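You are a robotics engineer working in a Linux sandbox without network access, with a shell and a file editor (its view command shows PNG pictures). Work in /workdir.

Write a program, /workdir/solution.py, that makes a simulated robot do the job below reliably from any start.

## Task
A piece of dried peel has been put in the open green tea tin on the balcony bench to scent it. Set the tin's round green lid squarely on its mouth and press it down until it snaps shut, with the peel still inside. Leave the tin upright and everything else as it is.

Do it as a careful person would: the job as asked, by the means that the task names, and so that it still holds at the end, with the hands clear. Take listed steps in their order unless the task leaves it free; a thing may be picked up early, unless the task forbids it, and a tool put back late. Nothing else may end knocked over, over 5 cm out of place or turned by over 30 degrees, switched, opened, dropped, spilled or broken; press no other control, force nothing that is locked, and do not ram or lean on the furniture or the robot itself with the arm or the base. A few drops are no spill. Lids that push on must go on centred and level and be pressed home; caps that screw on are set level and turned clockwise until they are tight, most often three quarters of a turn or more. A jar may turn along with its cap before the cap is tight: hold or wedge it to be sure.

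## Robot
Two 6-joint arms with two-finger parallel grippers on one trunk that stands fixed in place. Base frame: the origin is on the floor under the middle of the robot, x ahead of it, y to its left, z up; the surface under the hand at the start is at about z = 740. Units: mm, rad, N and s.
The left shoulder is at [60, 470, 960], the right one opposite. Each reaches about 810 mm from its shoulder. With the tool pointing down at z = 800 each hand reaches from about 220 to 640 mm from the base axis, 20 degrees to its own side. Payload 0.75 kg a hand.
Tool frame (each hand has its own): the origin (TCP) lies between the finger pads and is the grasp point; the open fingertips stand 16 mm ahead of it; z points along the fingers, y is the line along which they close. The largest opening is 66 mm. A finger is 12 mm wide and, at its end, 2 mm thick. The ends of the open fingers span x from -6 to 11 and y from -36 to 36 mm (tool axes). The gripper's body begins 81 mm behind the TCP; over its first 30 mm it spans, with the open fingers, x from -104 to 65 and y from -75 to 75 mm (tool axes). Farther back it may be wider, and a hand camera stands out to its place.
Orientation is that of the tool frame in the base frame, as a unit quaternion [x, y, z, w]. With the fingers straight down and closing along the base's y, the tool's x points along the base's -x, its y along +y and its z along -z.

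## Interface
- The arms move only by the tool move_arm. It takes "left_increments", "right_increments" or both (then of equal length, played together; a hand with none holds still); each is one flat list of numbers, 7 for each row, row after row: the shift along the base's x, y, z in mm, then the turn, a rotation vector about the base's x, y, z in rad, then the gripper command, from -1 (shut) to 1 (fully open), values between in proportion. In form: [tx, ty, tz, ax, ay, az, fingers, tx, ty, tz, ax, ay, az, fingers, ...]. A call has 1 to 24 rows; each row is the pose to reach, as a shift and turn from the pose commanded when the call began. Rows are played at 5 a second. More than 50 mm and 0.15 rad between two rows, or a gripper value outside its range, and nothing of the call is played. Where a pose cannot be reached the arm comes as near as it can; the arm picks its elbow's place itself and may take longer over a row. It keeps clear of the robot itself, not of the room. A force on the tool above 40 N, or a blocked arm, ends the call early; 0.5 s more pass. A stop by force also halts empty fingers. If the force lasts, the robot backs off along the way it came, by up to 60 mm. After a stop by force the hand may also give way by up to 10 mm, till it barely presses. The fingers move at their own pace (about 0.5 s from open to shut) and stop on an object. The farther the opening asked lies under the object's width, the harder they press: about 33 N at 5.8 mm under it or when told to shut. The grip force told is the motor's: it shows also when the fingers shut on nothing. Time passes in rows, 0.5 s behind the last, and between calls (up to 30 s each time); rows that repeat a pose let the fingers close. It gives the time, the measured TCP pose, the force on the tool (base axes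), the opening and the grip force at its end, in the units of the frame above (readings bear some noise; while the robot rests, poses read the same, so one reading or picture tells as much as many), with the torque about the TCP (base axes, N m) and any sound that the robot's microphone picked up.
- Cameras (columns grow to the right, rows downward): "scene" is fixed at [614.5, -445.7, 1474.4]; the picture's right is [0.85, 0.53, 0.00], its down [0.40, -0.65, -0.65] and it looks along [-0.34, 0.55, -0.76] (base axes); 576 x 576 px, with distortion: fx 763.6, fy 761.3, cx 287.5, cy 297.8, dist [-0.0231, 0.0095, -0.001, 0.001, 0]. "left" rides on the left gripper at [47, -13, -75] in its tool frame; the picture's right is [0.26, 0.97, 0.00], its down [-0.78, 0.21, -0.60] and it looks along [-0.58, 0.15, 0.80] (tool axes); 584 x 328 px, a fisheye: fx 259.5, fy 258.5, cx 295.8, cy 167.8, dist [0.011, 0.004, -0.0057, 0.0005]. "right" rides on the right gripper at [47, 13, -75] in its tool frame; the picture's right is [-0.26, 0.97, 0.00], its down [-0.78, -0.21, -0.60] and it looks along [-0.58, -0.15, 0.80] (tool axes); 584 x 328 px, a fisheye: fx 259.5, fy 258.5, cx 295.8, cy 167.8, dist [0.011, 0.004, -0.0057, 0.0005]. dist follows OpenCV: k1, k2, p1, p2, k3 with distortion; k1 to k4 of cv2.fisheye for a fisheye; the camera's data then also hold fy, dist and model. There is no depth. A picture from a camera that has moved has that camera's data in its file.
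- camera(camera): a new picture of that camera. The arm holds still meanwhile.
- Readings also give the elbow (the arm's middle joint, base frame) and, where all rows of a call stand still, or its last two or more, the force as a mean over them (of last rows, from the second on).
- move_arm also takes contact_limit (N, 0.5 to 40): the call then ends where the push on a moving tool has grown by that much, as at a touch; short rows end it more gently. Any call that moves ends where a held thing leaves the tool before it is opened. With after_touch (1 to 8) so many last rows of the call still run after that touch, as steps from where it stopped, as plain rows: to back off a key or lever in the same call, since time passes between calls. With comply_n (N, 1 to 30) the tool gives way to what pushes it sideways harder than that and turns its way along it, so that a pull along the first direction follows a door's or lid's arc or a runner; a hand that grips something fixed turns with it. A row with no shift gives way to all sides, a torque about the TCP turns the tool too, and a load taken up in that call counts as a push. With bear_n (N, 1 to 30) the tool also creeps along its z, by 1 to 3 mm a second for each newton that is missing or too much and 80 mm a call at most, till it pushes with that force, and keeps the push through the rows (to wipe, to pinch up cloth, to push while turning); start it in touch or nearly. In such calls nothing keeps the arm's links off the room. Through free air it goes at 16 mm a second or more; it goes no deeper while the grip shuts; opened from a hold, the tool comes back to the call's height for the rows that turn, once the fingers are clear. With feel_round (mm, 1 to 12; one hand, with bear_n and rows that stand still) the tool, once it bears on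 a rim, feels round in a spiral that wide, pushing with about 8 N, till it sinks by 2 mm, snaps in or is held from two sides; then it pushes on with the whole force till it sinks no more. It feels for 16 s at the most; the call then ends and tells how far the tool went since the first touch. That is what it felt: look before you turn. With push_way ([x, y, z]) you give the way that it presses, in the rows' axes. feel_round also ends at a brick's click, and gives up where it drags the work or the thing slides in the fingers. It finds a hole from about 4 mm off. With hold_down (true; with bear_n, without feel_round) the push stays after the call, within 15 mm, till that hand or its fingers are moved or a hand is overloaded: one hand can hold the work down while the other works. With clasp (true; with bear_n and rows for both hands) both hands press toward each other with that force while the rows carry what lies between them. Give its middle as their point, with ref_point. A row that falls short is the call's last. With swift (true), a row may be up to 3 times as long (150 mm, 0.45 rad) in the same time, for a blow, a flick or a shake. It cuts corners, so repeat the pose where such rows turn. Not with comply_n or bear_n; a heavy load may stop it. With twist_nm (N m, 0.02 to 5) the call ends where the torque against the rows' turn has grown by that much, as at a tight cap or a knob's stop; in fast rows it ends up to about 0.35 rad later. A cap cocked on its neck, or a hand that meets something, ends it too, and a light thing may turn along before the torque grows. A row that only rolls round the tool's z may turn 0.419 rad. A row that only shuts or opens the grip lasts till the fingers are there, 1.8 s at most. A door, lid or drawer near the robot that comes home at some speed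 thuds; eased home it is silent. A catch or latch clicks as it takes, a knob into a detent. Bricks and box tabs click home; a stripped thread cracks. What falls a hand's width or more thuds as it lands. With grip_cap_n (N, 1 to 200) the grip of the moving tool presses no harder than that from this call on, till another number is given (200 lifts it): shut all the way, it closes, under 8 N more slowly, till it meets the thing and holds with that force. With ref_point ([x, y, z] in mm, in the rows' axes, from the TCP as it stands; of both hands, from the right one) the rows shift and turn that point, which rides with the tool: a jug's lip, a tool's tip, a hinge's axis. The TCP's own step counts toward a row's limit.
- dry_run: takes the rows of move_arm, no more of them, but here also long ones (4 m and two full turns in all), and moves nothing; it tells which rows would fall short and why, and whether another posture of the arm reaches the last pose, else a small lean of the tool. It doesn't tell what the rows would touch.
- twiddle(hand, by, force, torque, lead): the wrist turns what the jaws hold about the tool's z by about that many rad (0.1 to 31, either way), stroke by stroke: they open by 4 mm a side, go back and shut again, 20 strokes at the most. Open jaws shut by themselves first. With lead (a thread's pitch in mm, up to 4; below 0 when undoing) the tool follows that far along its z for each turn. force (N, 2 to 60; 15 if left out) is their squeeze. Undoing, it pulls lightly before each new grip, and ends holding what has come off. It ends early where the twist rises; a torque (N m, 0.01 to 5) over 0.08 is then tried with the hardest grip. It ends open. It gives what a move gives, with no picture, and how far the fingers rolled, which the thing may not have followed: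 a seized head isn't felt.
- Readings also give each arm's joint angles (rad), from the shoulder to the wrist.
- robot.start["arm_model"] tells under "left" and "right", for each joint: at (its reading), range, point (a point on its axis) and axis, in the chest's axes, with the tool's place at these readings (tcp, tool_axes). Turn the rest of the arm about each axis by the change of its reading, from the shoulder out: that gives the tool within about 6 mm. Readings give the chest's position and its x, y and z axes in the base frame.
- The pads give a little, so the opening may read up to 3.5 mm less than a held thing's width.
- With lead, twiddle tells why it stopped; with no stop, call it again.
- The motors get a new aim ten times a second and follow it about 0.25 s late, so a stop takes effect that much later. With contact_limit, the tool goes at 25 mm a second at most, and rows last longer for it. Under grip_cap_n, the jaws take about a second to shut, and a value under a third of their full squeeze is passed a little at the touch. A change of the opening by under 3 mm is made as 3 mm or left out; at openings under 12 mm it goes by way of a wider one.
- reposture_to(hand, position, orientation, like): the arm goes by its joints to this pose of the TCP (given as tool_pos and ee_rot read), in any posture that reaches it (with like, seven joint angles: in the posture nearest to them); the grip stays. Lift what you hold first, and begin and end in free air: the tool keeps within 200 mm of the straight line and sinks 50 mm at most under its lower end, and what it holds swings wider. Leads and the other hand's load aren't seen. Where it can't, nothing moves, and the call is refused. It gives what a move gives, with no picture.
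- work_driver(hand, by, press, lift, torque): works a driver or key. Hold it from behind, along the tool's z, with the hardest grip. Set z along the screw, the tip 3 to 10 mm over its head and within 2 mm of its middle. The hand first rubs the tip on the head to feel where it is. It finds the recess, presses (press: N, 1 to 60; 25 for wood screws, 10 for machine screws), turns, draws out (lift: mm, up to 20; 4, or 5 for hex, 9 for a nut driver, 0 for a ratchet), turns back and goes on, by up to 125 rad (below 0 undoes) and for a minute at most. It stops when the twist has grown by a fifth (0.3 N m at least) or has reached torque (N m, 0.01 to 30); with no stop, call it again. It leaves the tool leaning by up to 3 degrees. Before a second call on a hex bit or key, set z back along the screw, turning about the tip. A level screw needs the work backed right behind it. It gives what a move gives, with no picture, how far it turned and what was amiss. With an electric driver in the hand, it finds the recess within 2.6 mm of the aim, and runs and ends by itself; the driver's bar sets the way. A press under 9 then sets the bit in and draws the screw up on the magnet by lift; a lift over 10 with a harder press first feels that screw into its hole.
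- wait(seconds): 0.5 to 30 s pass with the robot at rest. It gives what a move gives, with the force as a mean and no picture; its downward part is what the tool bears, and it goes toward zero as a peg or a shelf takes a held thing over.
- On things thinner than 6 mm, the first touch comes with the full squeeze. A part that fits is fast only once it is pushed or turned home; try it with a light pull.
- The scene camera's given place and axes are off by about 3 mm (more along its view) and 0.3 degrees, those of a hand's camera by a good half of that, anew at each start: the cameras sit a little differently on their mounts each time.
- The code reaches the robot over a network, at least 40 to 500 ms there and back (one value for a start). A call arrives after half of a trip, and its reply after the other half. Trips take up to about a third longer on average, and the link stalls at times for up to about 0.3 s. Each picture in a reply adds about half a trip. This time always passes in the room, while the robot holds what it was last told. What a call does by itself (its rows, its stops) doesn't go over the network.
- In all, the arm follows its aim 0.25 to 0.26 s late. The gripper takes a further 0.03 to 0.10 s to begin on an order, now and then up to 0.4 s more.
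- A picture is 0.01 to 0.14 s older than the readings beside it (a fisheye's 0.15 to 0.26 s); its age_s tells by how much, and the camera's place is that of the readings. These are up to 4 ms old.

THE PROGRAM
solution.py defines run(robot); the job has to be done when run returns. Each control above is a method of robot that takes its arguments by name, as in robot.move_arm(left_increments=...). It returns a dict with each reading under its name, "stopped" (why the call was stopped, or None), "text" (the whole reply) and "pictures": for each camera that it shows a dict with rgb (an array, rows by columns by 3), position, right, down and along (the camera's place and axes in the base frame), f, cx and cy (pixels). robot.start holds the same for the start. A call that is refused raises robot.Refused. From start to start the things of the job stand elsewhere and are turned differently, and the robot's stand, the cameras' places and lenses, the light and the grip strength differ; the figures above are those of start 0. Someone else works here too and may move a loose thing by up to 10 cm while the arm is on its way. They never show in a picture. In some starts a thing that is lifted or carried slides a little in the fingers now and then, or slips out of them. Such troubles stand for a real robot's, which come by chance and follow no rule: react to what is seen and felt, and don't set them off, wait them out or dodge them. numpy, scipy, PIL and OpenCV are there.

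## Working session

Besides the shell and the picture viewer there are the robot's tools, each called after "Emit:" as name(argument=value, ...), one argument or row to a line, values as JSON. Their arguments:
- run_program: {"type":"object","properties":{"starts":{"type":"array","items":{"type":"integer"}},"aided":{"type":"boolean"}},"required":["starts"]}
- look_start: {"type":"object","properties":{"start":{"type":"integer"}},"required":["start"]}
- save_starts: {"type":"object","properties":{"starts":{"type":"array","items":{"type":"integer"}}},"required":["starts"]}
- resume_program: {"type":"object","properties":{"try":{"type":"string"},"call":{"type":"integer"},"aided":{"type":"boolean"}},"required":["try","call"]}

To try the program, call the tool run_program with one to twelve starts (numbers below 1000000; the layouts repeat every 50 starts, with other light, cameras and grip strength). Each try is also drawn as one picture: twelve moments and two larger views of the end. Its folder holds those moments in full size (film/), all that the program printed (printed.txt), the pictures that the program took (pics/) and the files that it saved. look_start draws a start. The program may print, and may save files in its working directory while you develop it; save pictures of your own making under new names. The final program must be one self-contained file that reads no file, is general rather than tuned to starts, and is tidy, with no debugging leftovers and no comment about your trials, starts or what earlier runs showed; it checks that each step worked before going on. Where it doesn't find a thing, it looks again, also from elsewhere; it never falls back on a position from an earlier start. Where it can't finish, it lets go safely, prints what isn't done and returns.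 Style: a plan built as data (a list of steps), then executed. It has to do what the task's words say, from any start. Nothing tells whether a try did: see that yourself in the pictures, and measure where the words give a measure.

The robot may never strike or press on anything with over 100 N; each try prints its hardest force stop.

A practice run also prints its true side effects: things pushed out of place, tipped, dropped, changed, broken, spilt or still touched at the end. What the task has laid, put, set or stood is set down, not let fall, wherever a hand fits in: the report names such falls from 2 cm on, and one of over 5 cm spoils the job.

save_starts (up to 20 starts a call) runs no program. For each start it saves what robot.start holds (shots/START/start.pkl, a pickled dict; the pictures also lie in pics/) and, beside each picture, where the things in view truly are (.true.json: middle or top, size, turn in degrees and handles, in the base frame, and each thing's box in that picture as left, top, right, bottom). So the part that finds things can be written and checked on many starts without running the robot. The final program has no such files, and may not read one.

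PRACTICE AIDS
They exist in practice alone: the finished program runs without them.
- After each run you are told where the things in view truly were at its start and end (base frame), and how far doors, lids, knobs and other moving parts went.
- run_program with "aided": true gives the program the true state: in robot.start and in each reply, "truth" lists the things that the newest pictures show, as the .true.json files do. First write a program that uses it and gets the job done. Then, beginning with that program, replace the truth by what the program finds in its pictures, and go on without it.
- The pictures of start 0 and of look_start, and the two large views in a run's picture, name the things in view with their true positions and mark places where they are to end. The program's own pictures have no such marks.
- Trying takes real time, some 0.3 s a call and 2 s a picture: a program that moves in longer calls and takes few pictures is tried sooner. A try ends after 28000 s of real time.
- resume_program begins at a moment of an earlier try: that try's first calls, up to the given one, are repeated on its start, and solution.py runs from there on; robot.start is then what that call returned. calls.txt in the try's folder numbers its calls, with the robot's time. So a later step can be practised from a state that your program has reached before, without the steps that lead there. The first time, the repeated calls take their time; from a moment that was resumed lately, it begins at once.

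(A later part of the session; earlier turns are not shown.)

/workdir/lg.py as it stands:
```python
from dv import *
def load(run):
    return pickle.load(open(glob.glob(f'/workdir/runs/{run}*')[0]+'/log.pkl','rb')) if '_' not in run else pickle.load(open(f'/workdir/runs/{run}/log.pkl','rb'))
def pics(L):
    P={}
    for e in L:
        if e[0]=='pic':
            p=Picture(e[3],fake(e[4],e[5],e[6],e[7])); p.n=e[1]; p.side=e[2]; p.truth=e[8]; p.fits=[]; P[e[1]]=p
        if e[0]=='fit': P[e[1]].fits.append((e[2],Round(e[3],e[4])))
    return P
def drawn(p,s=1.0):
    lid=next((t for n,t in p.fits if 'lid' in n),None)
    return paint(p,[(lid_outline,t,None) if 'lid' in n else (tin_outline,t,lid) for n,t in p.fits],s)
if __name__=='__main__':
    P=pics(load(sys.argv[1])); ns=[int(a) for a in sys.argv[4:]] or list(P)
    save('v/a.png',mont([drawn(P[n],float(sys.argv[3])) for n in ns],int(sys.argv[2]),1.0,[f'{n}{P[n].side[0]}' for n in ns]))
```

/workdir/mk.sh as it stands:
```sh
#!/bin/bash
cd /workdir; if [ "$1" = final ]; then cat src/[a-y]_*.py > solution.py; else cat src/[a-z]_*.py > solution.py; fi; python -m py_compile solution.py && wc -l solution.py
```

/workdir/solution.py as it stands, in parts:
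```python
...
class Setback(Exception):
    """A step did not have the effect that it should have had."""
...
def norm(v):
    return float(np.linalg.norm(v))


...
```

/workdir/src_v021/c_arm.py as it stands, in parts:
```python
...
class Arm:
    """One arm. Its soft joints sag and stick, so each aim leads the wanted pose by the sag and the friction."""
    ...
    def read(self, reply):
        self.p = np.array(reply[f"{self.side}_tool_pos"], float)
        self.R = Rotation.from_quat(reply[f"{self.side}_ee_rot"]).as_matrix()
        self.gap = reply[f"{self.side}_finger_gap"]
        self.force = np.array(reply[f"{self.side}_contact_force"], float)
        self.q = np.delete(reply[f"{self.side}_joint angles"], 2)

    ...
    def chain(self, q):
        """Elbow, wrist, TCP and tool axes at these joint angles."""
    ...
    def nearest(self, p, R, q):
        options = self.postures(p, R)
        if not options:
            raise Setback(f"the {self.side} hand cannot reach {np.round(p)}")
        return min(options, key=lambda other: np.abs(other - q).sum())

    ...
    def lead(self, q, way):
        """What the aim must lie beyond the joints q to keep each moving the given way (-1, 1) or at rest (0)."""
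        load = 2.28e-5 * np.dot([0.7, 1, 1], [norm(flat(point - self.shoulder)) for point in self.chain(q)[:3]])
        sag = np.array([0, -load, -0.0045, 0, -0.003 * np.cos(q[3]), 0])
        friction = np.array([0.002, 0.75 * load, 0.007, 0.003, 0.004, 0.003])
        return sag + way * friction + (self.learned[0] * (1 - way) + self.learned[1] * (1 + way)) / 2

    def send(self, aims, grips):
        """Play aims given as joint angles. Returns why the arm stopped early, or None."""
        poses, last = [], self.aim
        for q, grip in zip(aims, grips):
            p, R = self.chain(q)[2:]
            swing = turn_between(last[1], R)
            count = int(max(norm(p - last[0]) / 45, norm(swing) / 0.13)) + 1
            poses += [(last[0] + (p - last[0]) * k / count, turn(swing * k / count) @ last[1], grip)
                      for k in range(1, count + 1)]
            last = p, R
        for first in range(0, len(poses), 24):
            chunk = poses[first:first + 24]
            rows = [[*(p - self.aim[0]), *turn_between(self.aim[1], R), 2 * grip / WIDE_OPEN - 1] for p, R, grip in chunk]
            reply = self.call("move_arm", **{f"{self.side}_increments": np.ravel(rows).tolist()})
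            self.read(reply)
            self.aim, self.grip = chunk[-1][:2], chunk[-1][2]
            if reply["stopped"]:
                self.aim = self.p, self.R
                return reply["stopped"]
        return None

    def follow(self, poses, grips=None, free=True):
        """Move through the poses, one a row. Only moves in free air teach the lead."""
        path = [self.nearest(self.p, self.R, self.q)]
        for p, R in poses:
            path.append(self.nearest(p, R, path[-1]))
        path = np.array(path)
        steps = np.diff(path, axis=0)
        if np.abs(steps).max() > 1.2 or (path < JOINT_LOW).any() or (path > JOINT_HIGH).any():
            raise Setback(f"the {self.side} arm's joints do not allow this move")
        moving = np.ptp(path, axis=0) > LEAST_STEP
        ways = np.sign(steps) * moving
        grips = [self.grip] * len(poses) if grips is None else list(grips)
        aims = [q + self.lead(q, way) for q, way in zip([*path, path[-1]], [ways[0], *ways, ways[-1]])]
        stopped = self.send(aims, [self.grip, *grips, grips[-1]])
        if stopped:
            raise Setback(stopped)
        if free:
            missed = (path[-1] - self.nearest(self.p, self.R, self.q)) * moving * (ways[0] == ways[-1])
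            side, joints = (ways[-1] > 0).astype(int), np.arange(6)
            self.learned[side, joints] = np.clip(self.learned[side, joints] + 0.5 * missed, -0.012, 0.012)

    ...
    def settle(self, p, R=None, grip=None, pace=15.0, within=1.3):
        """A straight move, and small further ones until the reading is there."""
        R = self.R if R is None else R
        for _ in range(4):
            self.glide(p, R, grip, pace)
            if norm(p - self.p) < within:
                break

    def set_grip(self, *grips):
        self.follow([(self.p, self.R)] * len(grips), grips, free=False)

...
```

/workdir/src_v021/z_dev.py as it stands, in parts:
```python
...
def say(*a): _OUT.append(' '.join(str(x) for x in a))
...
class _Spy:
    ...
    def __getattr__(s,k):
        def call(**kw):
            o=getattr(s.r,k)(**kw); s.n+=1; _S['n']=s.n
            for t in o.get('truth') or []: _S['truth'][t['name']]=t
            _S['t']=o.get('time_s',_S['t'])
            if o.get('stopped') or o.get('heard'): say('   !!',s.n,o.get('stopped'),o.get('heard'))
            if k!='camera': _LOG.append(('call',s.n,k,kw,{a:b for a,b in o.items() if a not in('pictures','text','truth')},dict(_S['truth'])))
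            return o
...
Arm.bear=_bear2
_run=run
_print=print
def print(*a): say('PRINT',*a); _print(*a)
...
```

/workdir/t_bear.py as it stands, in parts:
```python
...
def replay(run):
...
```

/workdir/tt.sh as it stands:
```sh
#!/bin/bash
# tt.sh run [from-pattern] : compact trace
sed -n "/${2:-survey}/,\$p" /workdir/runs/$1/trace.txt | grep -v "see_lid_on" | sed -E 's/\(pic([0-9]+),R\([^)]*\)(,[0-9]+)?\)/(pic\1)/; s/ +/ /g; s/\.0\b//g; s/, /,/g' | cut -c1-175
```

Emit:
run_program(
  starts=[31,32,33,34,35,36],
  aided=true,
)

```text
start 31: the program ran to its end; ended at 171 s after 95 calls; force stops 0; side effects: none; picture: runs/022_start31/film.png
truly, at the start (base frame, mm): green tea tin middle [480.0, -86.0, 803.0], turned 90.0 degrees; lid middle [460.0, 30.0, 777.0], turned 90.0 degrees; clothes peg middle [529.0, -340.0, 749.0], turned 89.0 degrees; laundry soap middle [460.0, 30.0, 756.0], turned 90.0 degrees; clothes peg middle [554.0, -326.0, 749.0], turned 89.0 degrees; clothes peg middle [528.0, -408.0, 749.0], turned 90.0 degrees; clothes peg middle [579.0, -331.0, 749.0], turned 90.0 degrees; clothes peg middle [554.0, -397.0, 749.0], turned 91.0 degrees; clothes peg middle [605.0, -333.0, 749.0], turned 91.0 degrees; clothes peg middle [579.0, -399.0, 749.0], turned 92.0 degrees; clothes peg middle [300.0, -366.0, 745.0], turned 120.0 degrees; peg basket middle [600.0, -396.0, 765.0], turned 90.0 degrees; clothes peg middle [630.0, -327.0, 749.0], turned 90.0 degrees; clothes peg middle [605.0, -405.0, 749.0], turned 88.0 degrees; clothes peg middle [529.0, -476.0, 749.0], turned 91.0 degrees; clothes peg middle [554.0, -468.0, 749.0], turned 89.0 degrees
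truly, at the end (base frame, mm): green tea tin middle [480.0, -85.0, 803.0], turned 90.0 degrees; lid middle [480.0, -85.0, 866.0], turned 82.0 degrees; laundry soap middle [459.0, 29.0, 756.0], turned 91.0 degrees; iron heat dial middle [380.0, 345.0, 819.0], turned to 0.0 degrees (shut 0.0, open 270.0); iron middle [380.0, 330.0, 816.0], turned 90.0 degrees; clothes peg middle [300.0, -366.0, 745.0], turned 120.0 degrees; clothes peg middle [554.0, -326.0, 749.0], turned 89.0 degrees; clothes peg middle [579.0, -331.0, 749.0], turned 90.0 degrees; clothes peg middle [605.0, -333.0, 749.0], turned 91.0 degrees; clothes peg middle [554.0, -397.0, 749.0], turned 91.0 degrees; clothes peg middle [630.0, -327.0, 749.0], turned 90.0 degrees; spring onion pot middle [680.0, 170.0, 919.0], turned 90.0 degrees; clothes peg middle [579.0, -399.0, 749.0], turned 92.0 degrees; peg basket middle [600.0, -396.0, 765.0], turned 90.0 degrees; clothes peg middle [605.0, -405.0, 749.0], turned 88.0 degrees; iron cord middle [609.0, 341.0, 772.0]
truly, parts that move: iron heat dial turns from 0 (shut) to 270 (open) degrees: 0 at the start, 0 to 0 on the way, 0 at the end
fault 31
The lid is snapped shut on the tin.
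END t=170 lid [480, -85, 866]/0 tin [480, -85, 803]/0 cpu 16 nudges 2 surveys 1

start 32: the program ran to its end; ended at 165 s after 109 calls; force stops 0; side effects: none; picture: runs/022_start32/film.png
truly, at the start (base frame, mm): green tea tin middle [480.0, -104.0, 803.0], turned 90.0 degrees; lid middle [460.0, 80.0, 777.0], turned 90.0 degrees; laundry soap middle [460.0, 80.0, 756.0], turned 90.0 degrees; clothes peg middle [300.0, -384.0, 745.0], turned 120.0 degrees; clothes peg middle [554.0, -344.0, 749.0], turned 89.0 degrees; clothes peg middle [579.0, -349.0, 749.0], turned 90.0 degrees; iron heat dial middle [380.0, 395.0, 819.0], turned to 0.0 degrees (shut 0.0, open 270.0); clothes peg middle [605.0, -351.0, 749.0], turned 91.0 degrees; clothes peg middle [630.0, -345.0, 749.0], turned 90.0 degrees; iron middle [380.0, 380.0, 816.0], turned 90.0 degrees; clothes peg middle [579.0, -417.0, 749.0], turned 92.0 degrees; mill water cup middle [410.0, -520.0, 783.0], turned 90.0 degrees; peg basket middle [600.0, -414.0, 765.0], turned 90.0 degrees; clothes peg middle [605.0, -423.0, 749.0], turned 88.0 degrees; spring onion pot middle [680.0, 220.0, 919.0], turned 90.0 degrees; soaked bean cup middle [300.0, -540.0, 783.0], turned 90.0 degrees
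truly, at the end (base frame, mm): green tea tin middle [481.0, -105.0, 803.0], turned 89.0 degrees; lid middle [481.0, -105.0, 866.0], turned 63.0 degrees; laundry soap middle [463.0, 80.0, 756.0], turned 89.0 degrees; clothes peg middle [300.0, -384.0, 745.0], turned 120.0 degrees; clothes peg middle [554.0, -344.0, 749.0], turned 89.0 degrees; clothes peg middle [579.0, -349.0, 749.0], turned 90.0 degrees; iron heat dial middle [380.0, 395.0, 819.0], turned to 0.0 degrees (shut 0.0, open 270.0); clothes peg middle [605.0, -351.0, 749.0], turned 91.0 degrees; clothes peg middle [554.0, -415.0, 749.0], turned 91.0 degrees; clothes peg middle [630.0, -345.0, 749.0], turned 90.0 degrees; iron middle [380.0, 380.0, 816.0], turned 90.0 degrees; clothes peg middle [579.0, -417.0, 749.0], turned 92.0 degrees; peg basket middle [600.0, -414.0, 765.0], turned 90.0 degrees; spring onion pot middle [680.0, 220.0, 919.0], turned 90.0 degrees; clothes peg middle [605.0, -423.0, 749.0], turned 88.0 degrees; clothes peg middle [631.0, -417.0, 749.0], turned 92.0 degrees
truly, parts that move: iron heat dial turns from 0 (shut) to 270 (open) degrees: 0 at the start, 0 to 0 on the way, 0 at the end
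fault 32
Setback: the lid has been moved.
The lid is snapped shut on the tin.
END t=165 lid [481, -105, 866]/0 tin [481, -105, 803]/0 cpu 23 nudges 1 surveys 2

start 33: the program ran to its end; ended at 157 s after 100 calls; force stops 0; side effects: none; picture: runs/022_start33/film.png
truly, at the start (base frame, mm): green tea tin middle [480.0, -100.0, 803.0], turned 90.0 degrees; lid middle [460.0, 80.0, 777.0], turned 90.0 degrees; laundry soap middle [460.0, 80.0, 756.0], turned 90.0 degrees; clothes peg middle [529.0, -354.0, 749.0], turned 89.0 degrees; clothes peg middle [554.0, -340.0, 749.0], turned 89.0 degrees; clothes peg middle [300.0, -380.0, 745.0], turned 120.0 degrees; clothes peg middle [579.0, -345.0, 749.0], turned 90.0 degrees; clothes peg middle [605.0, -347.0, 749.0], turned 91.0 degrees; clothes peg middle [554.0, -411.0, 749.0], turned 91.0 degrees; iron heat dial middle [380.0, 395.0, 819.0], turned to 0.0 degrees (shut 0.0, open 270.0); clothes peg middle [630.0, -341.0, 749.0], turned 90.0 degrees; clothes peg middle [579.0, -413.0, 749.0], turned 92.0 degrees; peg basket middle [600.0, -410.0, 765.0], turned 90.0 degrees; mill water cup middle [410.0, -520.0, 783.0], turned 90.0 degrees; clothes peg middle [605.0, -419.0, 749.0], turned 88.0 degrees; iron middle [380.0, 380.0, 816.0], turned 90.0 degrees
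truly, at the end (base frame, mm): green tea tin middle [480.0, -102.0, 803.0], turned 90.0 degrees; lid middle [480.0, -102.0, 866.0], turned 86.0 degrees; laundry soap middle [458.0, 80.0, 756.0], turned 89.0 degrees; clothes peg middle [300.0, -380.0, 745.0], turned 120.0 degrees; clothes peg middle [529.0, -354.0, 749.0], turned 89.0 degrees; clothes peg middle [554.0, -340.0, 749.0], turned 89.0 degrees; clothes peg middle [579.0, -345.0, 749.0], turned 90.0 degrees; clothes peg middle [605.0, -347.0, 749.0], turned 91.0 degrees; clothes peg middle [554.0, -411.0, 749.0], turned 91.0 degrees; iron middle [380.0, 380.0, 816.0], turned 90.0 degrees; clothes peg middle [630.0, -341.0, 749.0], turned 90.0 degrees; clothes peg middle [579.0, -413.0, 749.0], turned 92.0 degrees; peg basket middle [600.0, -410.0, 765.0], turned 90.0 degrees; mill water cup middle [410.0, -520.0, 783.0], turned 90.0 degrees; spring onion pot middle [680.0, 220.0, 919.0], turned 90.0 degrees; clothes peg middle [605.0, -419.0, 749.0], turned 88.0 degrees
truly, parts that move: iron heat dial turns from 0 (shut) to 270 (open) degrees: 0 at the start, 0 to 0 on the way, 0 at the end
fault 33
Setback: injected see_tin.
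The lid is snapped shut on the tin.
END t=157 lid [480, -102, 866]/0 tin [480, -102, 803]/0 cpu 18 nudges 2 surveys 2

start 34: the program ran to its end; ended at 94 s after 68 calls; force stops 0; side effects: none; picture: runs/022_start34/film.png
truly, at the start (base frame, mm): green tea tin middle [530.0, -140.0, 803.0], turned 90.0 degrees; lid middle [510.0, 80.0, 777.0], turned 90.0 degrees; laundry soap middle [510.0, 80.0, 756.0], turned 90.0 degrees; iron heat dial middle [430.0, 395.0, 819.0], turned to 0.0 degrees (shut 0.0, open 270.0); iron middle [430.0, 380.0, 816.0], turned 90.0 degrees; dried peel middle [530.0, -140.0, 749.0], turned 90.0 degrees; clothes peg middle [350.0, -420.0, 745.0], turned 120.0 degrees
truly, at the end (base frame, mm): green tea tin middle [530.0, -140.0, 803.0], turned 90.0 degrees; lid middle [504.0, 80.0, 777.0], turned 90.0 degrees; laundry soap middle [509.0, 80.0, 756.0], turned 89.0 degrees; clothes peg middle [350.0, -420.0, 745.0], turned 120.0 degrees; soaked bean cup middle [350.0, -540.0, 783.0], turned 90.0 degrees; dried peel middle [530.0, -140.0, 749.0], turned 90.0 degrees; mill water cup middle [460.0, -520.0, 783.0], turned 90.0 degrees; iron middle [430.0, 380.0, 816.0], turned 90.0 degrees; spring onion pot middle [730.0, 220.0, 919.0], turned 90.0 degrees; rice bowl middle [330.0, -670.0, 768.0], turned -90.0 degrees; clothes peg middle [579.0, -394.0, 749.0], turned 89.0 degrees
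truly, parts that move: iron heat dial turns from 0 (shut) to 270 (open) degrees: 0 at the start, 0 to 0 on the way, 0 at the end
fault 34
Setback: injected see_tin.
Setback: injected see_tin.
Setback: injected see_tin.
Setback: injected see_tin.
Setback: injected see_tin.
Setback: injected see_tin.
Setback: injected see_tin.
Not done: lay the lid on the tin; bring the hands to the tin; centre the lid on the mouth; press the lid until it snaps; see that the lid sits square.
END t=94 lid [504, 80, 777]/0 tin [530, -140, 803]/0 cpu 14 nudges 0 surveys 7

start 35: the program ran to its end; ended at 198 s after 103 calls; force stops 0; side effects: none; picture: runs/022_start35/film.png
truly, at the start (base frame, mm): green tea tin middle [488.0, -20.0, 803.0], turned 90.0 degrees; dried peel middle [488.0, -20.0, 749.0], turned 90.0 degrees; iron heat dial middle [430.0, 445.0, 819.0], turned to 0.0 degrees (shut 0.0, open 270.0); lid middle [510.0, 130.0, 777.0], turned 90.0 degrees; laundry soap middle [510.0, 130.0, 756.0], turned 90.0 degrees; clothes peg middle [308.0, -300.0, 745.0], turned 120.0 degrees; iron middle [430.0, 430.0, 816.0], turned 90.0 degrees; clothes peg middle [537.0, -274.0, 749.0], turned 89.0 degrees; clothes peg middle [562.0, -260.0, 749.0], turned 89.0 degrees; clothes peg middle [587.0, -265.0, 749.0], turned 90.0 degrees; clothes peg middle [536.0, -342.0, 749.0], turned 90.0 degrees; spring onion pot middle [730.0, 270.0, 919.0], turned 90.0 degrees; clothes peg middle [613.0, -267.0, 749.0], turned 91.0 degrees; clothes peg middle [562.0, -331.0, 749.0], turned 91.0 degrees; iron cord middle [659.0, 441.0, 772.0]; clothes peg middle [638.0, -261.0, 749.0], turned 90.0 degrees
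truly, at the end (base frame, mm): green tea tin middle [488.0, -20.0, 803.0], turned 90.0 degrees; lid middle [488.0, -20.0, 866.0], turned 74.0 degrees; laundry soap middle [509.0, 130.0, 756.0], turned 90.0 degrees; clothes peg middle [537.0, -274.0, 749.0], turned 89.0 degrees; clothes peg middle [308.0, -300.0, 745.0], turned 120.0 degrees; clothes peg middle [562.0, -260.0, 749.0], turned 89.0 degrees; iron heat dial middle [430.0, 445.0, 819.0], turned to 0.0 degrees (shut 0.0, open 270.0); clothes peg middle [587.0, -265.0, 749.0], turned 90.0 degrees; clothes peg middle [613.0, -267.0, 749.0], turned 91.0 degrees; clothes peg middle [562.0, -331.0, 749.0], turned 91.0 degrees; iron middle [430.0, 430.0, 816.0], turned 90.0 degrees; clothes peg middle [638.0, -261.0, 749.0], turned 90.0 degrees; clothes peg middle [587.0, -333.0, 749.0], turned 92.0 degrees; peg basket middle [608.0, -330.0, 765.0], turned 90.0 degrees; clothes peg middle [613.0, -339.0, 749.0], turned 88.0 degrees; clothes peg middle [639.0, -333.0, 749.0], turned 92.0 degrees
truly, parts that move: iron heat dial turns from 0 (shut) to 270 (open) degrees: 0 at the start, 0 to 0 on the way, 0 at the end
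fault 35
Setback: injected see_lid.
The lid is snapped shut on the tin.
END t=198 lid [488, -20, 866]/0 tin [488, -20, 803]/0 cpu 25 nudges 2 surveys 2

start 36: the program ran to its end; ended at 138 s after 94 calls; force stops 0; side effects: none; picture: runs/022_start36/film.png
truly, at the start (base frame, mm): green tea tin middle [480.0, -199.0, 803.0], turned 90.0 degrees; lid middle [460.0, 30.0, 777.0], turned 90.0 degrees; laundry soap middle [460.0, 30.0, 756.0], turned 90.0 degrees; iron heat dial middle [380.0, 345.0, 819.0], turned to 0.0 degrees (shut 0.0, open 270.0); iron middle [380.0, 330.0, 816.0], turned 90.0 degrees; dried peel middle [480.0, -199.0, 749.0], turned 90.0 degrees; clothes peg middle [300.0, -479.0, 745.0], turned 120.0 degrees; clothes peg middle [529.0, -453.0, 749.0], turned 89.0 degrees; clothes peg middle [554.0, -439.0, 749.0], turned 89.0 degrees; mill water cup middle [410.0, -570.0, 783.0], turned 90.0 degrees; clothes peg middle [579.0, -444.0, 749.0], turned 90.0 degrees; spring onion pot middle [680.0, 170.0, 919.0], turned 90.0 degrees; soaked bean cup middle [300.0, -590.0, 783.0], turned 90.0 degrees; clothes peg middle [605.0, -446.0, 749.0], turned 91.0 degrees; clothes peg middle [554.0, -510.0, 749.0], turned 91.0 degrees; clothes peg middle [630.0, -440.0, 749.0], turned 90.0 degrees
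truly, at the end (base frame, mm): green tea tin middle [483.0, -198.0, 803.0], turned 90.0 degrees; lid middle [483.0, -198.0, 866.0], turned 72.0 degrees; laundry soap middle [460.0, 30.0, 756.0], turned 90.0 degrees; clothes peg middle [300.0, -479.0, 745.0], turned 120.0 degrees; clothes peg middle [529.0, -453.0, 749.0], turned 89.0 degrees; clothes peg middle [554.0, -439.0, 749.0], turned 89.0 degrees; clothes peg middle [579.0, -444.0, 749.0], turned 90.0 degrees; iron heat dial middle [380.0, 345.0, 819.0], turned to 0.0 degrees (shut 0.0, open 270.0); mill water cup middle [410.0, -570.0, 783.0], turned 90.0 degrees; clothes peg middle [605.0, -446.0, 749.0], turned 91.0 degrees; clothes peg middle [554.0, -510.0, 749.0], turned 91.0 degrees; iron middle [380.0, 330.0, 816.0], turned 90.0 degrees; clothes peg middle [630.0, -440.0, 749.0], turned 90.0 degrees; soaked bean cup middle [300.0, -590.0, 783.0], turned 90.0 degrees; clothes peg middle [579.0, -512.0, 749.0], turned 92.0 degrees; spring onion pot middle [680.0, 170.0, 919.0], turned 90.0 degrees
truly, parts that move: iron heat dial turns from 0 (shut) to 270 (open) degrees: 0 at the start, 0 to 0 on the way, 0 at the end
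fault 36
The lid is snapped shut on the tin.
END t=138 lid [483, -198, 866]/0 tin [483, -198, 803]/0 cpu 14 nudges 2 surveys 1
```

```bash
cd /workdir; ./tt.sh 022_start32 | head -32 | cut -c1-140; ./mk.sh final; awk 'length>120{print FILENAME": "FNR": "length}' solution.py | wc -l; python -m pyflakes solution.py 2>&1 | head; ./mk.sh
```

```text
> survey call None
 survey () on the soap t=2 lid [460,80,777]/0 tin [480,-104,803]/0
 R([ 495. -101.9 848.8] ax[4. 2.4] s0.92 v0.87) R([456.2 84.3 753.9] ax[5.2 1.9] s1.00 v1.00) Soap([0. 0.],94,0.90) [(array([-1.4,-2.3,-1. ]
INJECT after survey
> pinch call 4
 pinch_way () (left,0.00) t=2 lid [460,80,777]/0 tin [480,-104,803]/0
> find_lid call 6
 see_lid (pic8) R([474.5 95.6 756.2] ax[2.5 4.5] s1.00 v0.61) t=17 lid [460,80,777]/0 tin [480,-104,803]/0
 find_lid (left,[array([276.2,126.3,846.8]),array([276.2,86.3,866.8]),array([276.2,156.3,881.8])]) pic8 t=17 lid [460,80,777]/0 tin [480,-10
 see_lid (pic13) R([470.2 94.2 763. ] ax[2.9 4.9] s1.00 v1.00) t=24 lid [460,80,777]/0 tin [480,-104,803]/0
 see_lid (pic18) R([469.6 93.5 764.2] ax[2.7 4.9] s1.00 v0.92) t=30 lid [460,80,777]/0 tin [480,-104,803]/0
 see_lid (pic23) R([468.9 93.3 765.1] ax[2.9 4.9] s1.00 v0.88) t=36 lid [460,80,777]/0 tin [480,-104,803]/0
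 see_lid (pic28) R([467. 94.1 775.9] ax[-17.1 4.5] s0.78 v0.78) t=45 lid [455,80,785]/23 tin [480,-104,803]/0
 X pinch () Setback('the lid has been moved') t=45 lid [455,80,785]/23 tin [480,-104,803]/0
PRINT Setback: the lid has been moved.
> withdraw call 28
 withdraw () None t=50 lid [455,80,777]/0 tin [480,-104,803]/0
> survey call 30
 survey () on the soap t=56 lid [455,80,777]/0 tin [480,-104,803]/0
 R([ 494. -102.2 848.4] ax[4.1 2.3] s0.89 v0.92) R([449.7 83.4 755.6] ax[4.3 1.5] s1.00 v1.00) Soap([11. 0.],88,0.89) [(array([-0.5,-0.8,-0.
> pinch call 35
 pinch_way () (left,-0.09) t=56 lid [455,80,777]/0 tin [480,-104,803]/0
> find_lid call 37
 see_lid (pic39) R([463.3 93.4 757.1] ax[3.3 4.8] s1.00 v1.00) t=71 lid [455,80,777]/0 tin [480,-104,803]/0
 find_lid (left,[array([338.5,75.1,848.5]),array([335. ,35.2,868.5]),array([341.1,104.9,883.5])]) pic39 t=71 lid [455,80,777]/0 tin [480,-10
 see_lid (pic41) R([467.6 98.2 764.1] ax[3.4 4.6] s1.00 v1.00) t=74 lid [455,80,777]/0 tin [480,-104,803]/0
 see_lid (pic44) R([466.4 96.6 766.7] ax[3.4 5. ] s1.00 v0.75) t=77 lid [455,80,777]/0 tin [480,-104,803]/0
 see_lid (pic47) R([465.7 95.6 767.5] ax[3.5 5. ] s1.00 v0.78) t=79 lid [455,80,777]/0 tin [480,-104,803]/0
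 see_lid (pic52) R([465.8 95.3 768.1] ax[3.4 5.1] s1.00 v0.80) t=85 lid [455,80,777]/0 tin [480,-104,803]/0
 held 56 [-0.1 0.4 50.7] [ -0.4 -57.3 0.8] s0.95 v0.58 gap 8.6 t=92 lid [454,97,957]/14 tin [480,-104,803]/0
 pinch () None t=92 lid [454,97,957]/14 tin [480,-104,803]/0
> lay call 56
1063 solution.py
12
python3.13: No module named pyflakes
1126 solution.py
```

```bash
cd /workdir && cat > t_calls.py <<'E'
import sys; sys.path.insert(0,'/workdir')
from t_bear import *
run,lo,hi=sys.argv[1],int(sys.argv[2]),int(sys.argv[3]); q0=None
for n,s,qa,q,p,pa,F,a,T,r in replay(run):
    if lo<=n<=hi: print(n,s[0],'p',p,'aim-q',np.round((qa-q)*1e3).astype(int),'dq',None if q0 is None else np.round((q-q0)*1e3).astype(int),'F',np.round(F).astype(int),'gap',r[s+'_finger_gap'],r['stopped'] and 'STOP' or '')
    q0=q
E
python t_calls.py 022_start32 6 30; python lg.py 022_start32 2 1.0 23 28
```

```text
6 l p [ 276.4  145.9 1001.5] aim-q [  3 -28   2   1  -2  -4] dq [ 1076   604    66  1923 -2641   444] F [  4 -12  -3] gap 66.0 
7 l p [275.9 128.4 867.6] aim-q [  3  62 -23 -29  11  59] dq [   6  372   30 -149  106  422] F [-1 13  7] gap 66.0 
9 l p [374.  102.3 809.9] aim-q [ -1  58 -33 -38   0  55] dq [-261  218 -182 -255  204  122] F [-6 11  7] gap 66.0 
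10 l p [375.2 100.1 813.1] aim-q [  2  62 -38 -38 -12  59] dq [-1 -4 -5  0  1 -4] F [-6 11  5] gap 66.0 
11 l p [375.8  99.7 813.8] aim-q [  4  61 -41 -27 -12  47] dq [  0   1   1 -11  -4  12] F [-4 12  8] gap 66.0 
12 l p [376.6  98.9 815.1] aim-q [  4  60 -38 -23  -8  39] dq [ 0  1 -3 -4 -6  8] F [-3  8  6] gap 66.0 
14 l p [399.7  96.4 805.4] aim-q [ -1  58 -37 -32  -3  46] dq [-56  39 -53 -29  45 -16] F [-6  7  7] gap 29.9 
15 l p [400.5  94.8 807. ] aim-q [  5  59 -38 -16 -14  32] dq [  0   0   1 -16  -2  14] F [-2  5  7] gap 29.9 
16 l p [400.7  96.9 806.9] aim-q [  6  59 -36 -24 -12  41] dq [-1 -1 -2 17 -4 -8] F [-2  8  6] gap 29.9 
17 l p [400.4  96.  807.2] aim-q [  6  59 -37 -26  -6  37] dq [ 1  0  1 -7 -1  4] F [0 2 5] gap 29.9 
19 l p [413.8  96.9 798.1] aim-q [  3  58 -41 -32  -7  47] dq [-32  32 -32 -18  20 -12] F [-7 11  6] gap 29.9 
20 l p [414.3  95.5 799.8] aim-q [  9  59 -40 -23 -17  40] dq [ 1 -1 -1 -9 -3  7] F [-1  5  5] gap 29.9 
21 l p [413.3  95.3 801.3] aim-q [  6  59 -40 -26  -8  37] dq [  5   0   0   3 -11   3] F [-2  7  6] gap 29.9 
22 l p [412.7  95.  799.8] aim-q [  1  60 -40 -32  -9  43] dq [-1 -2  0  6 12 -6] F [-6 11  7] gap 29.9 
24 l p [422.4  94.7 795.5] aim-q [ -1  59 -41 -34  -6  43] dq [-20  21 -26 -11   9  -6] F [-8 10  7] gap 29.9 
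25 l p [424.1  95.  795.8] aim-q [  2  58 -39 -27  -7  38] dq [-3  2 -2 -7 -2  5] F [-8 10  6] gap 29.9 
26 l p [423.4  93.4 797.2] aim-q [  6  61 -39 -27 -10  40] dq [ 2 -4  0  0  3 -2] F [-2  2  6] gap 29.9 
27 l p [423.4  93.7 795.3] aim-q [  4  57 -40 -21 -11  35] dq [-1  4  1 -6  0  5] F [-3  7  7] gap 29.9 
29 l p [396.8  97.6 831.8] aim-q [  9  23 -20 -27 -17  52] dq [  55 -127   89   77  -25  -45] F [  8 -12 -10] gap 29.9 
30 l p [ 397.3   99.4 1034. ] aim-q [  6  -2   9 -38   9  58] dq [  -3 -420 -139  412  -75 -671] F [  1   2 -10] gap 29.9 
```

```bash
cd /workdir && python - <<'E'
from lg import *
L=load('022_start32')
e=[e for e in L if e[0]=='call' and e[1]==7][0]; print({k:v for k,v in e[4].items() if not k.startswith('right')})
keys=set()
import collections
for f in glob.glob('runs/02*/log.pkl')+glob.glob('runs/019*/log.pkl'):
    for e in pickle.load(open(f,'rb')):
        if e[0]=='call': keys|=set(e[4])
print(keys)
E
ls runs/022_start32; sed -n 5,9p runs/022_start32/calls.txt; grep -rhi "short" runs/*/printed.txt | cut -c1-300 | head -5
```

```text
{'stopped': None, 'time_s': 16.7, 'left_tool_pos': [275.9, 128.4, 867.6], 'left_ee_rot': [-0.599, 0.603, -0.366, 0.379], 'left_contact_force': [-1.1, 13.4, 7.0], 'left_moment': [0.08, 0.02, 0.21], 'left_finger_gap': 66.0, 'left_gripper_force': 0.0, 'left_joint angles': [1.463, 0.435, 0.0, 2.122, 1.765, -1.14, 0.902], 'left_elbow': [79.1, 291.1, 1207.0], 'left hand out of reach, approached as far as the arm can': "row 8 (row 8: the arm would meet the robot's body; short by 21.0 mm and 0.0 rad)", "left joints allow a turn about the tool's z of": [0.0, 0.0], 'chest position': [0.0, -0.2, 960.1], 'chest axes': [[1.0, 0.0, 0.0], [0.0, 1.0, 0.0], [0.0, 0.0, 1.0]]}
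{'right_finger_gap', 'left_tool_pos', 'right_tool_pos', 'stopped', 'heard', 'stops so far', 'right_moment', 'right_gripper_force', 'stopped in row 5 (right hand)', 'time_s', 'right_ee_rot', 'stopped in row 3 (right hand)', 'left_mean force', 'right_contact_force', 'left_joint angles', 'left hand out of reach, approached as far as the arm can', 'left_moment', 'left_finger_gap', 'stopped in row 4 (right hand)', 'left_contact_force', 'right_mean force', "left joints allow a turn about the tool's z of", "right joints allow a turn about the tool's z of", 'chest position', 'left_gripper_force', 'chest axes', 'right_elbow', 'left_elbow', 'left_ee_rot', 'right_joint angles'}
calls.txt
film
film.png
log.pkl
pics
printed.txt
solution.py
trace.txt
5 10.9 s reposture_to
6 14.6 s reposture_to
7 16.7 s move_arm
8 16.8 s camera
9 20.3 s move_arm
```

```bash
cd /workdir; python - <<'E'
import glob,pickle
for f in sorted(glob.glob('runs/*/log.pkl')):
    try: L=pickle.load(open(f,'rb'))
    except Exception: continue
    for e in L:
        if isinstance(e,tuple) and e[0]=='call' and isinstance(e[4],dict) and any('reach' in k for k in e[4]): print(f,e[1])
p='src/c_arm.py'; s=open(p).read()
s=s.replace('''                self.aim = self.p, self.R
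                return reply["stopped"]
        return None
''','''                self.aim = self.p, self.R
                return reply["stopped"]
            if "out of reach" in reply["text"]:     # the robot has cut the aim short
                q = self.nearest(self.p, self.R, self.q)
                self.aim = self.chain(q + self.lead(q, np.sign(aims[-1] - aims[0])))[2:]
        return None
''')
s=s.replace('''            missed = (path[-1] - self.nearest(self.p, self.R, self.q)) * moving * (ways[0] == ways[-1])
''','''            missed = (path[-1] - self.nearest(self.p, self.R, self.q)) * moving * (ways[0] == ways[-1])
''')
s=s.replace('''        if free:
            missed''','''        if free and norm(poses[-1][0] - self.p) < 15:
            missed''')
s=s.replace('''            if norm(p - self.p) < within:
                break
''','''            if norm(p - self.p) < within:
                return
        if norm(p - self.p) > within + 3:
            raise Setback(f"the {self.side} hand does not get to its place")
''')
open(p,'w').write(s)
p='src/z_dev.py'; s=open(p).read()
s=s.replace("_run=run\n",'''_settle=Arm.settle
def _settle2(s,p,R=None,grip=None,pace=15.0,within=1.3):
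    try: _settle(s,p,R,grip,pace,within)
    finally:
        if norm(p-s.p)>within: say('    settle missed',round(norm(p-s.p)-within,1),'call',_S['n'])
Arm.settle=_settle2
_run=run
''')
s=s.replace("if o.get('stopped') or o.get('heard'):","if 'out of reach' in o['text']: say('   !! short',s.n)\n            if o.get('stopped') or o.get('heard'):")
open(p,'w').write(s)
E
./mk.sh final >/dev/null; awk 'length>120{print FNR": "$0}' solution.py; ./mk.sh
```

```text
runs/022_start32/log.pkl 7
148:         return np.stack([self.data["f"] * x * scale + self.data["cx"], self.data["fy"] * y * scale + self.data["cy"]], -1)
159:         return (v > 3) & (v < self.height - 4) & (np.hypot(u - self.width / 2, v - self.height / 2) < self.width / 2 - 10)
204:         edges.append((lid.centre + side * LID_HEIGHT / 2 + (LID_RADIUS + 0.3 * side @ lid.axis) * out, np.cross(side, out), -out - side, GREEN))
271:         effect = np.stack([np.sum(normals * (picture.project(points + 0.01 * m) - pixels), 1) * 100 for m in motions], 1)
381:     return best(tin for tin in fits if is_tin(picture, tin, cover, 0.35) and abs(tin.centre[2] - BENCH_Z - TIN_HEIGHT) < 45)
411:     top, foot = (eye + rays * ((z - eye[2]) / rays[:, 2:]) for z in (-LID_HEIGHT / 2 - 1, -LID_HEIGHT / 2 - SOAP_SIZE[2] + 1))
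525:             rows = [[*(p - self.aim[0]), *turn_between(self.aim[1], R), 2 * grip / WIDE_OPEN - 1] for p, R, grip in chunk]
593:             reply = self.call("reposture_to", hand=self.side, position=aim[0].tolist(), like=np.insert(q, 2, 0).tolist(),
735:         lid = best(fit(picture, lid_outline, guess, free=(4.0, 8 * DEG), reaches=(12, 8, 6, 4, 3, 2, 2)) for guess in guesses)
820:         places = [at_height(self.tin.centre - more * heading(yaw), BENCH_Z + TIN_HEIGHT + height) for more in range(back, 420, 15)]
840:         picture = self.find_lid(arm, [pose(70)[0] + side * level[:, 0] + up * UP for side, up in ((20, 55), (60, 75), (-10, 90))])
878:             arm.glide(at_height(self.tin.centre - 120 * heading(yaw), CARRY_Z), attitude(yaw, CARRY_PITCH, roll), pace=18)
1138 solution.py
```

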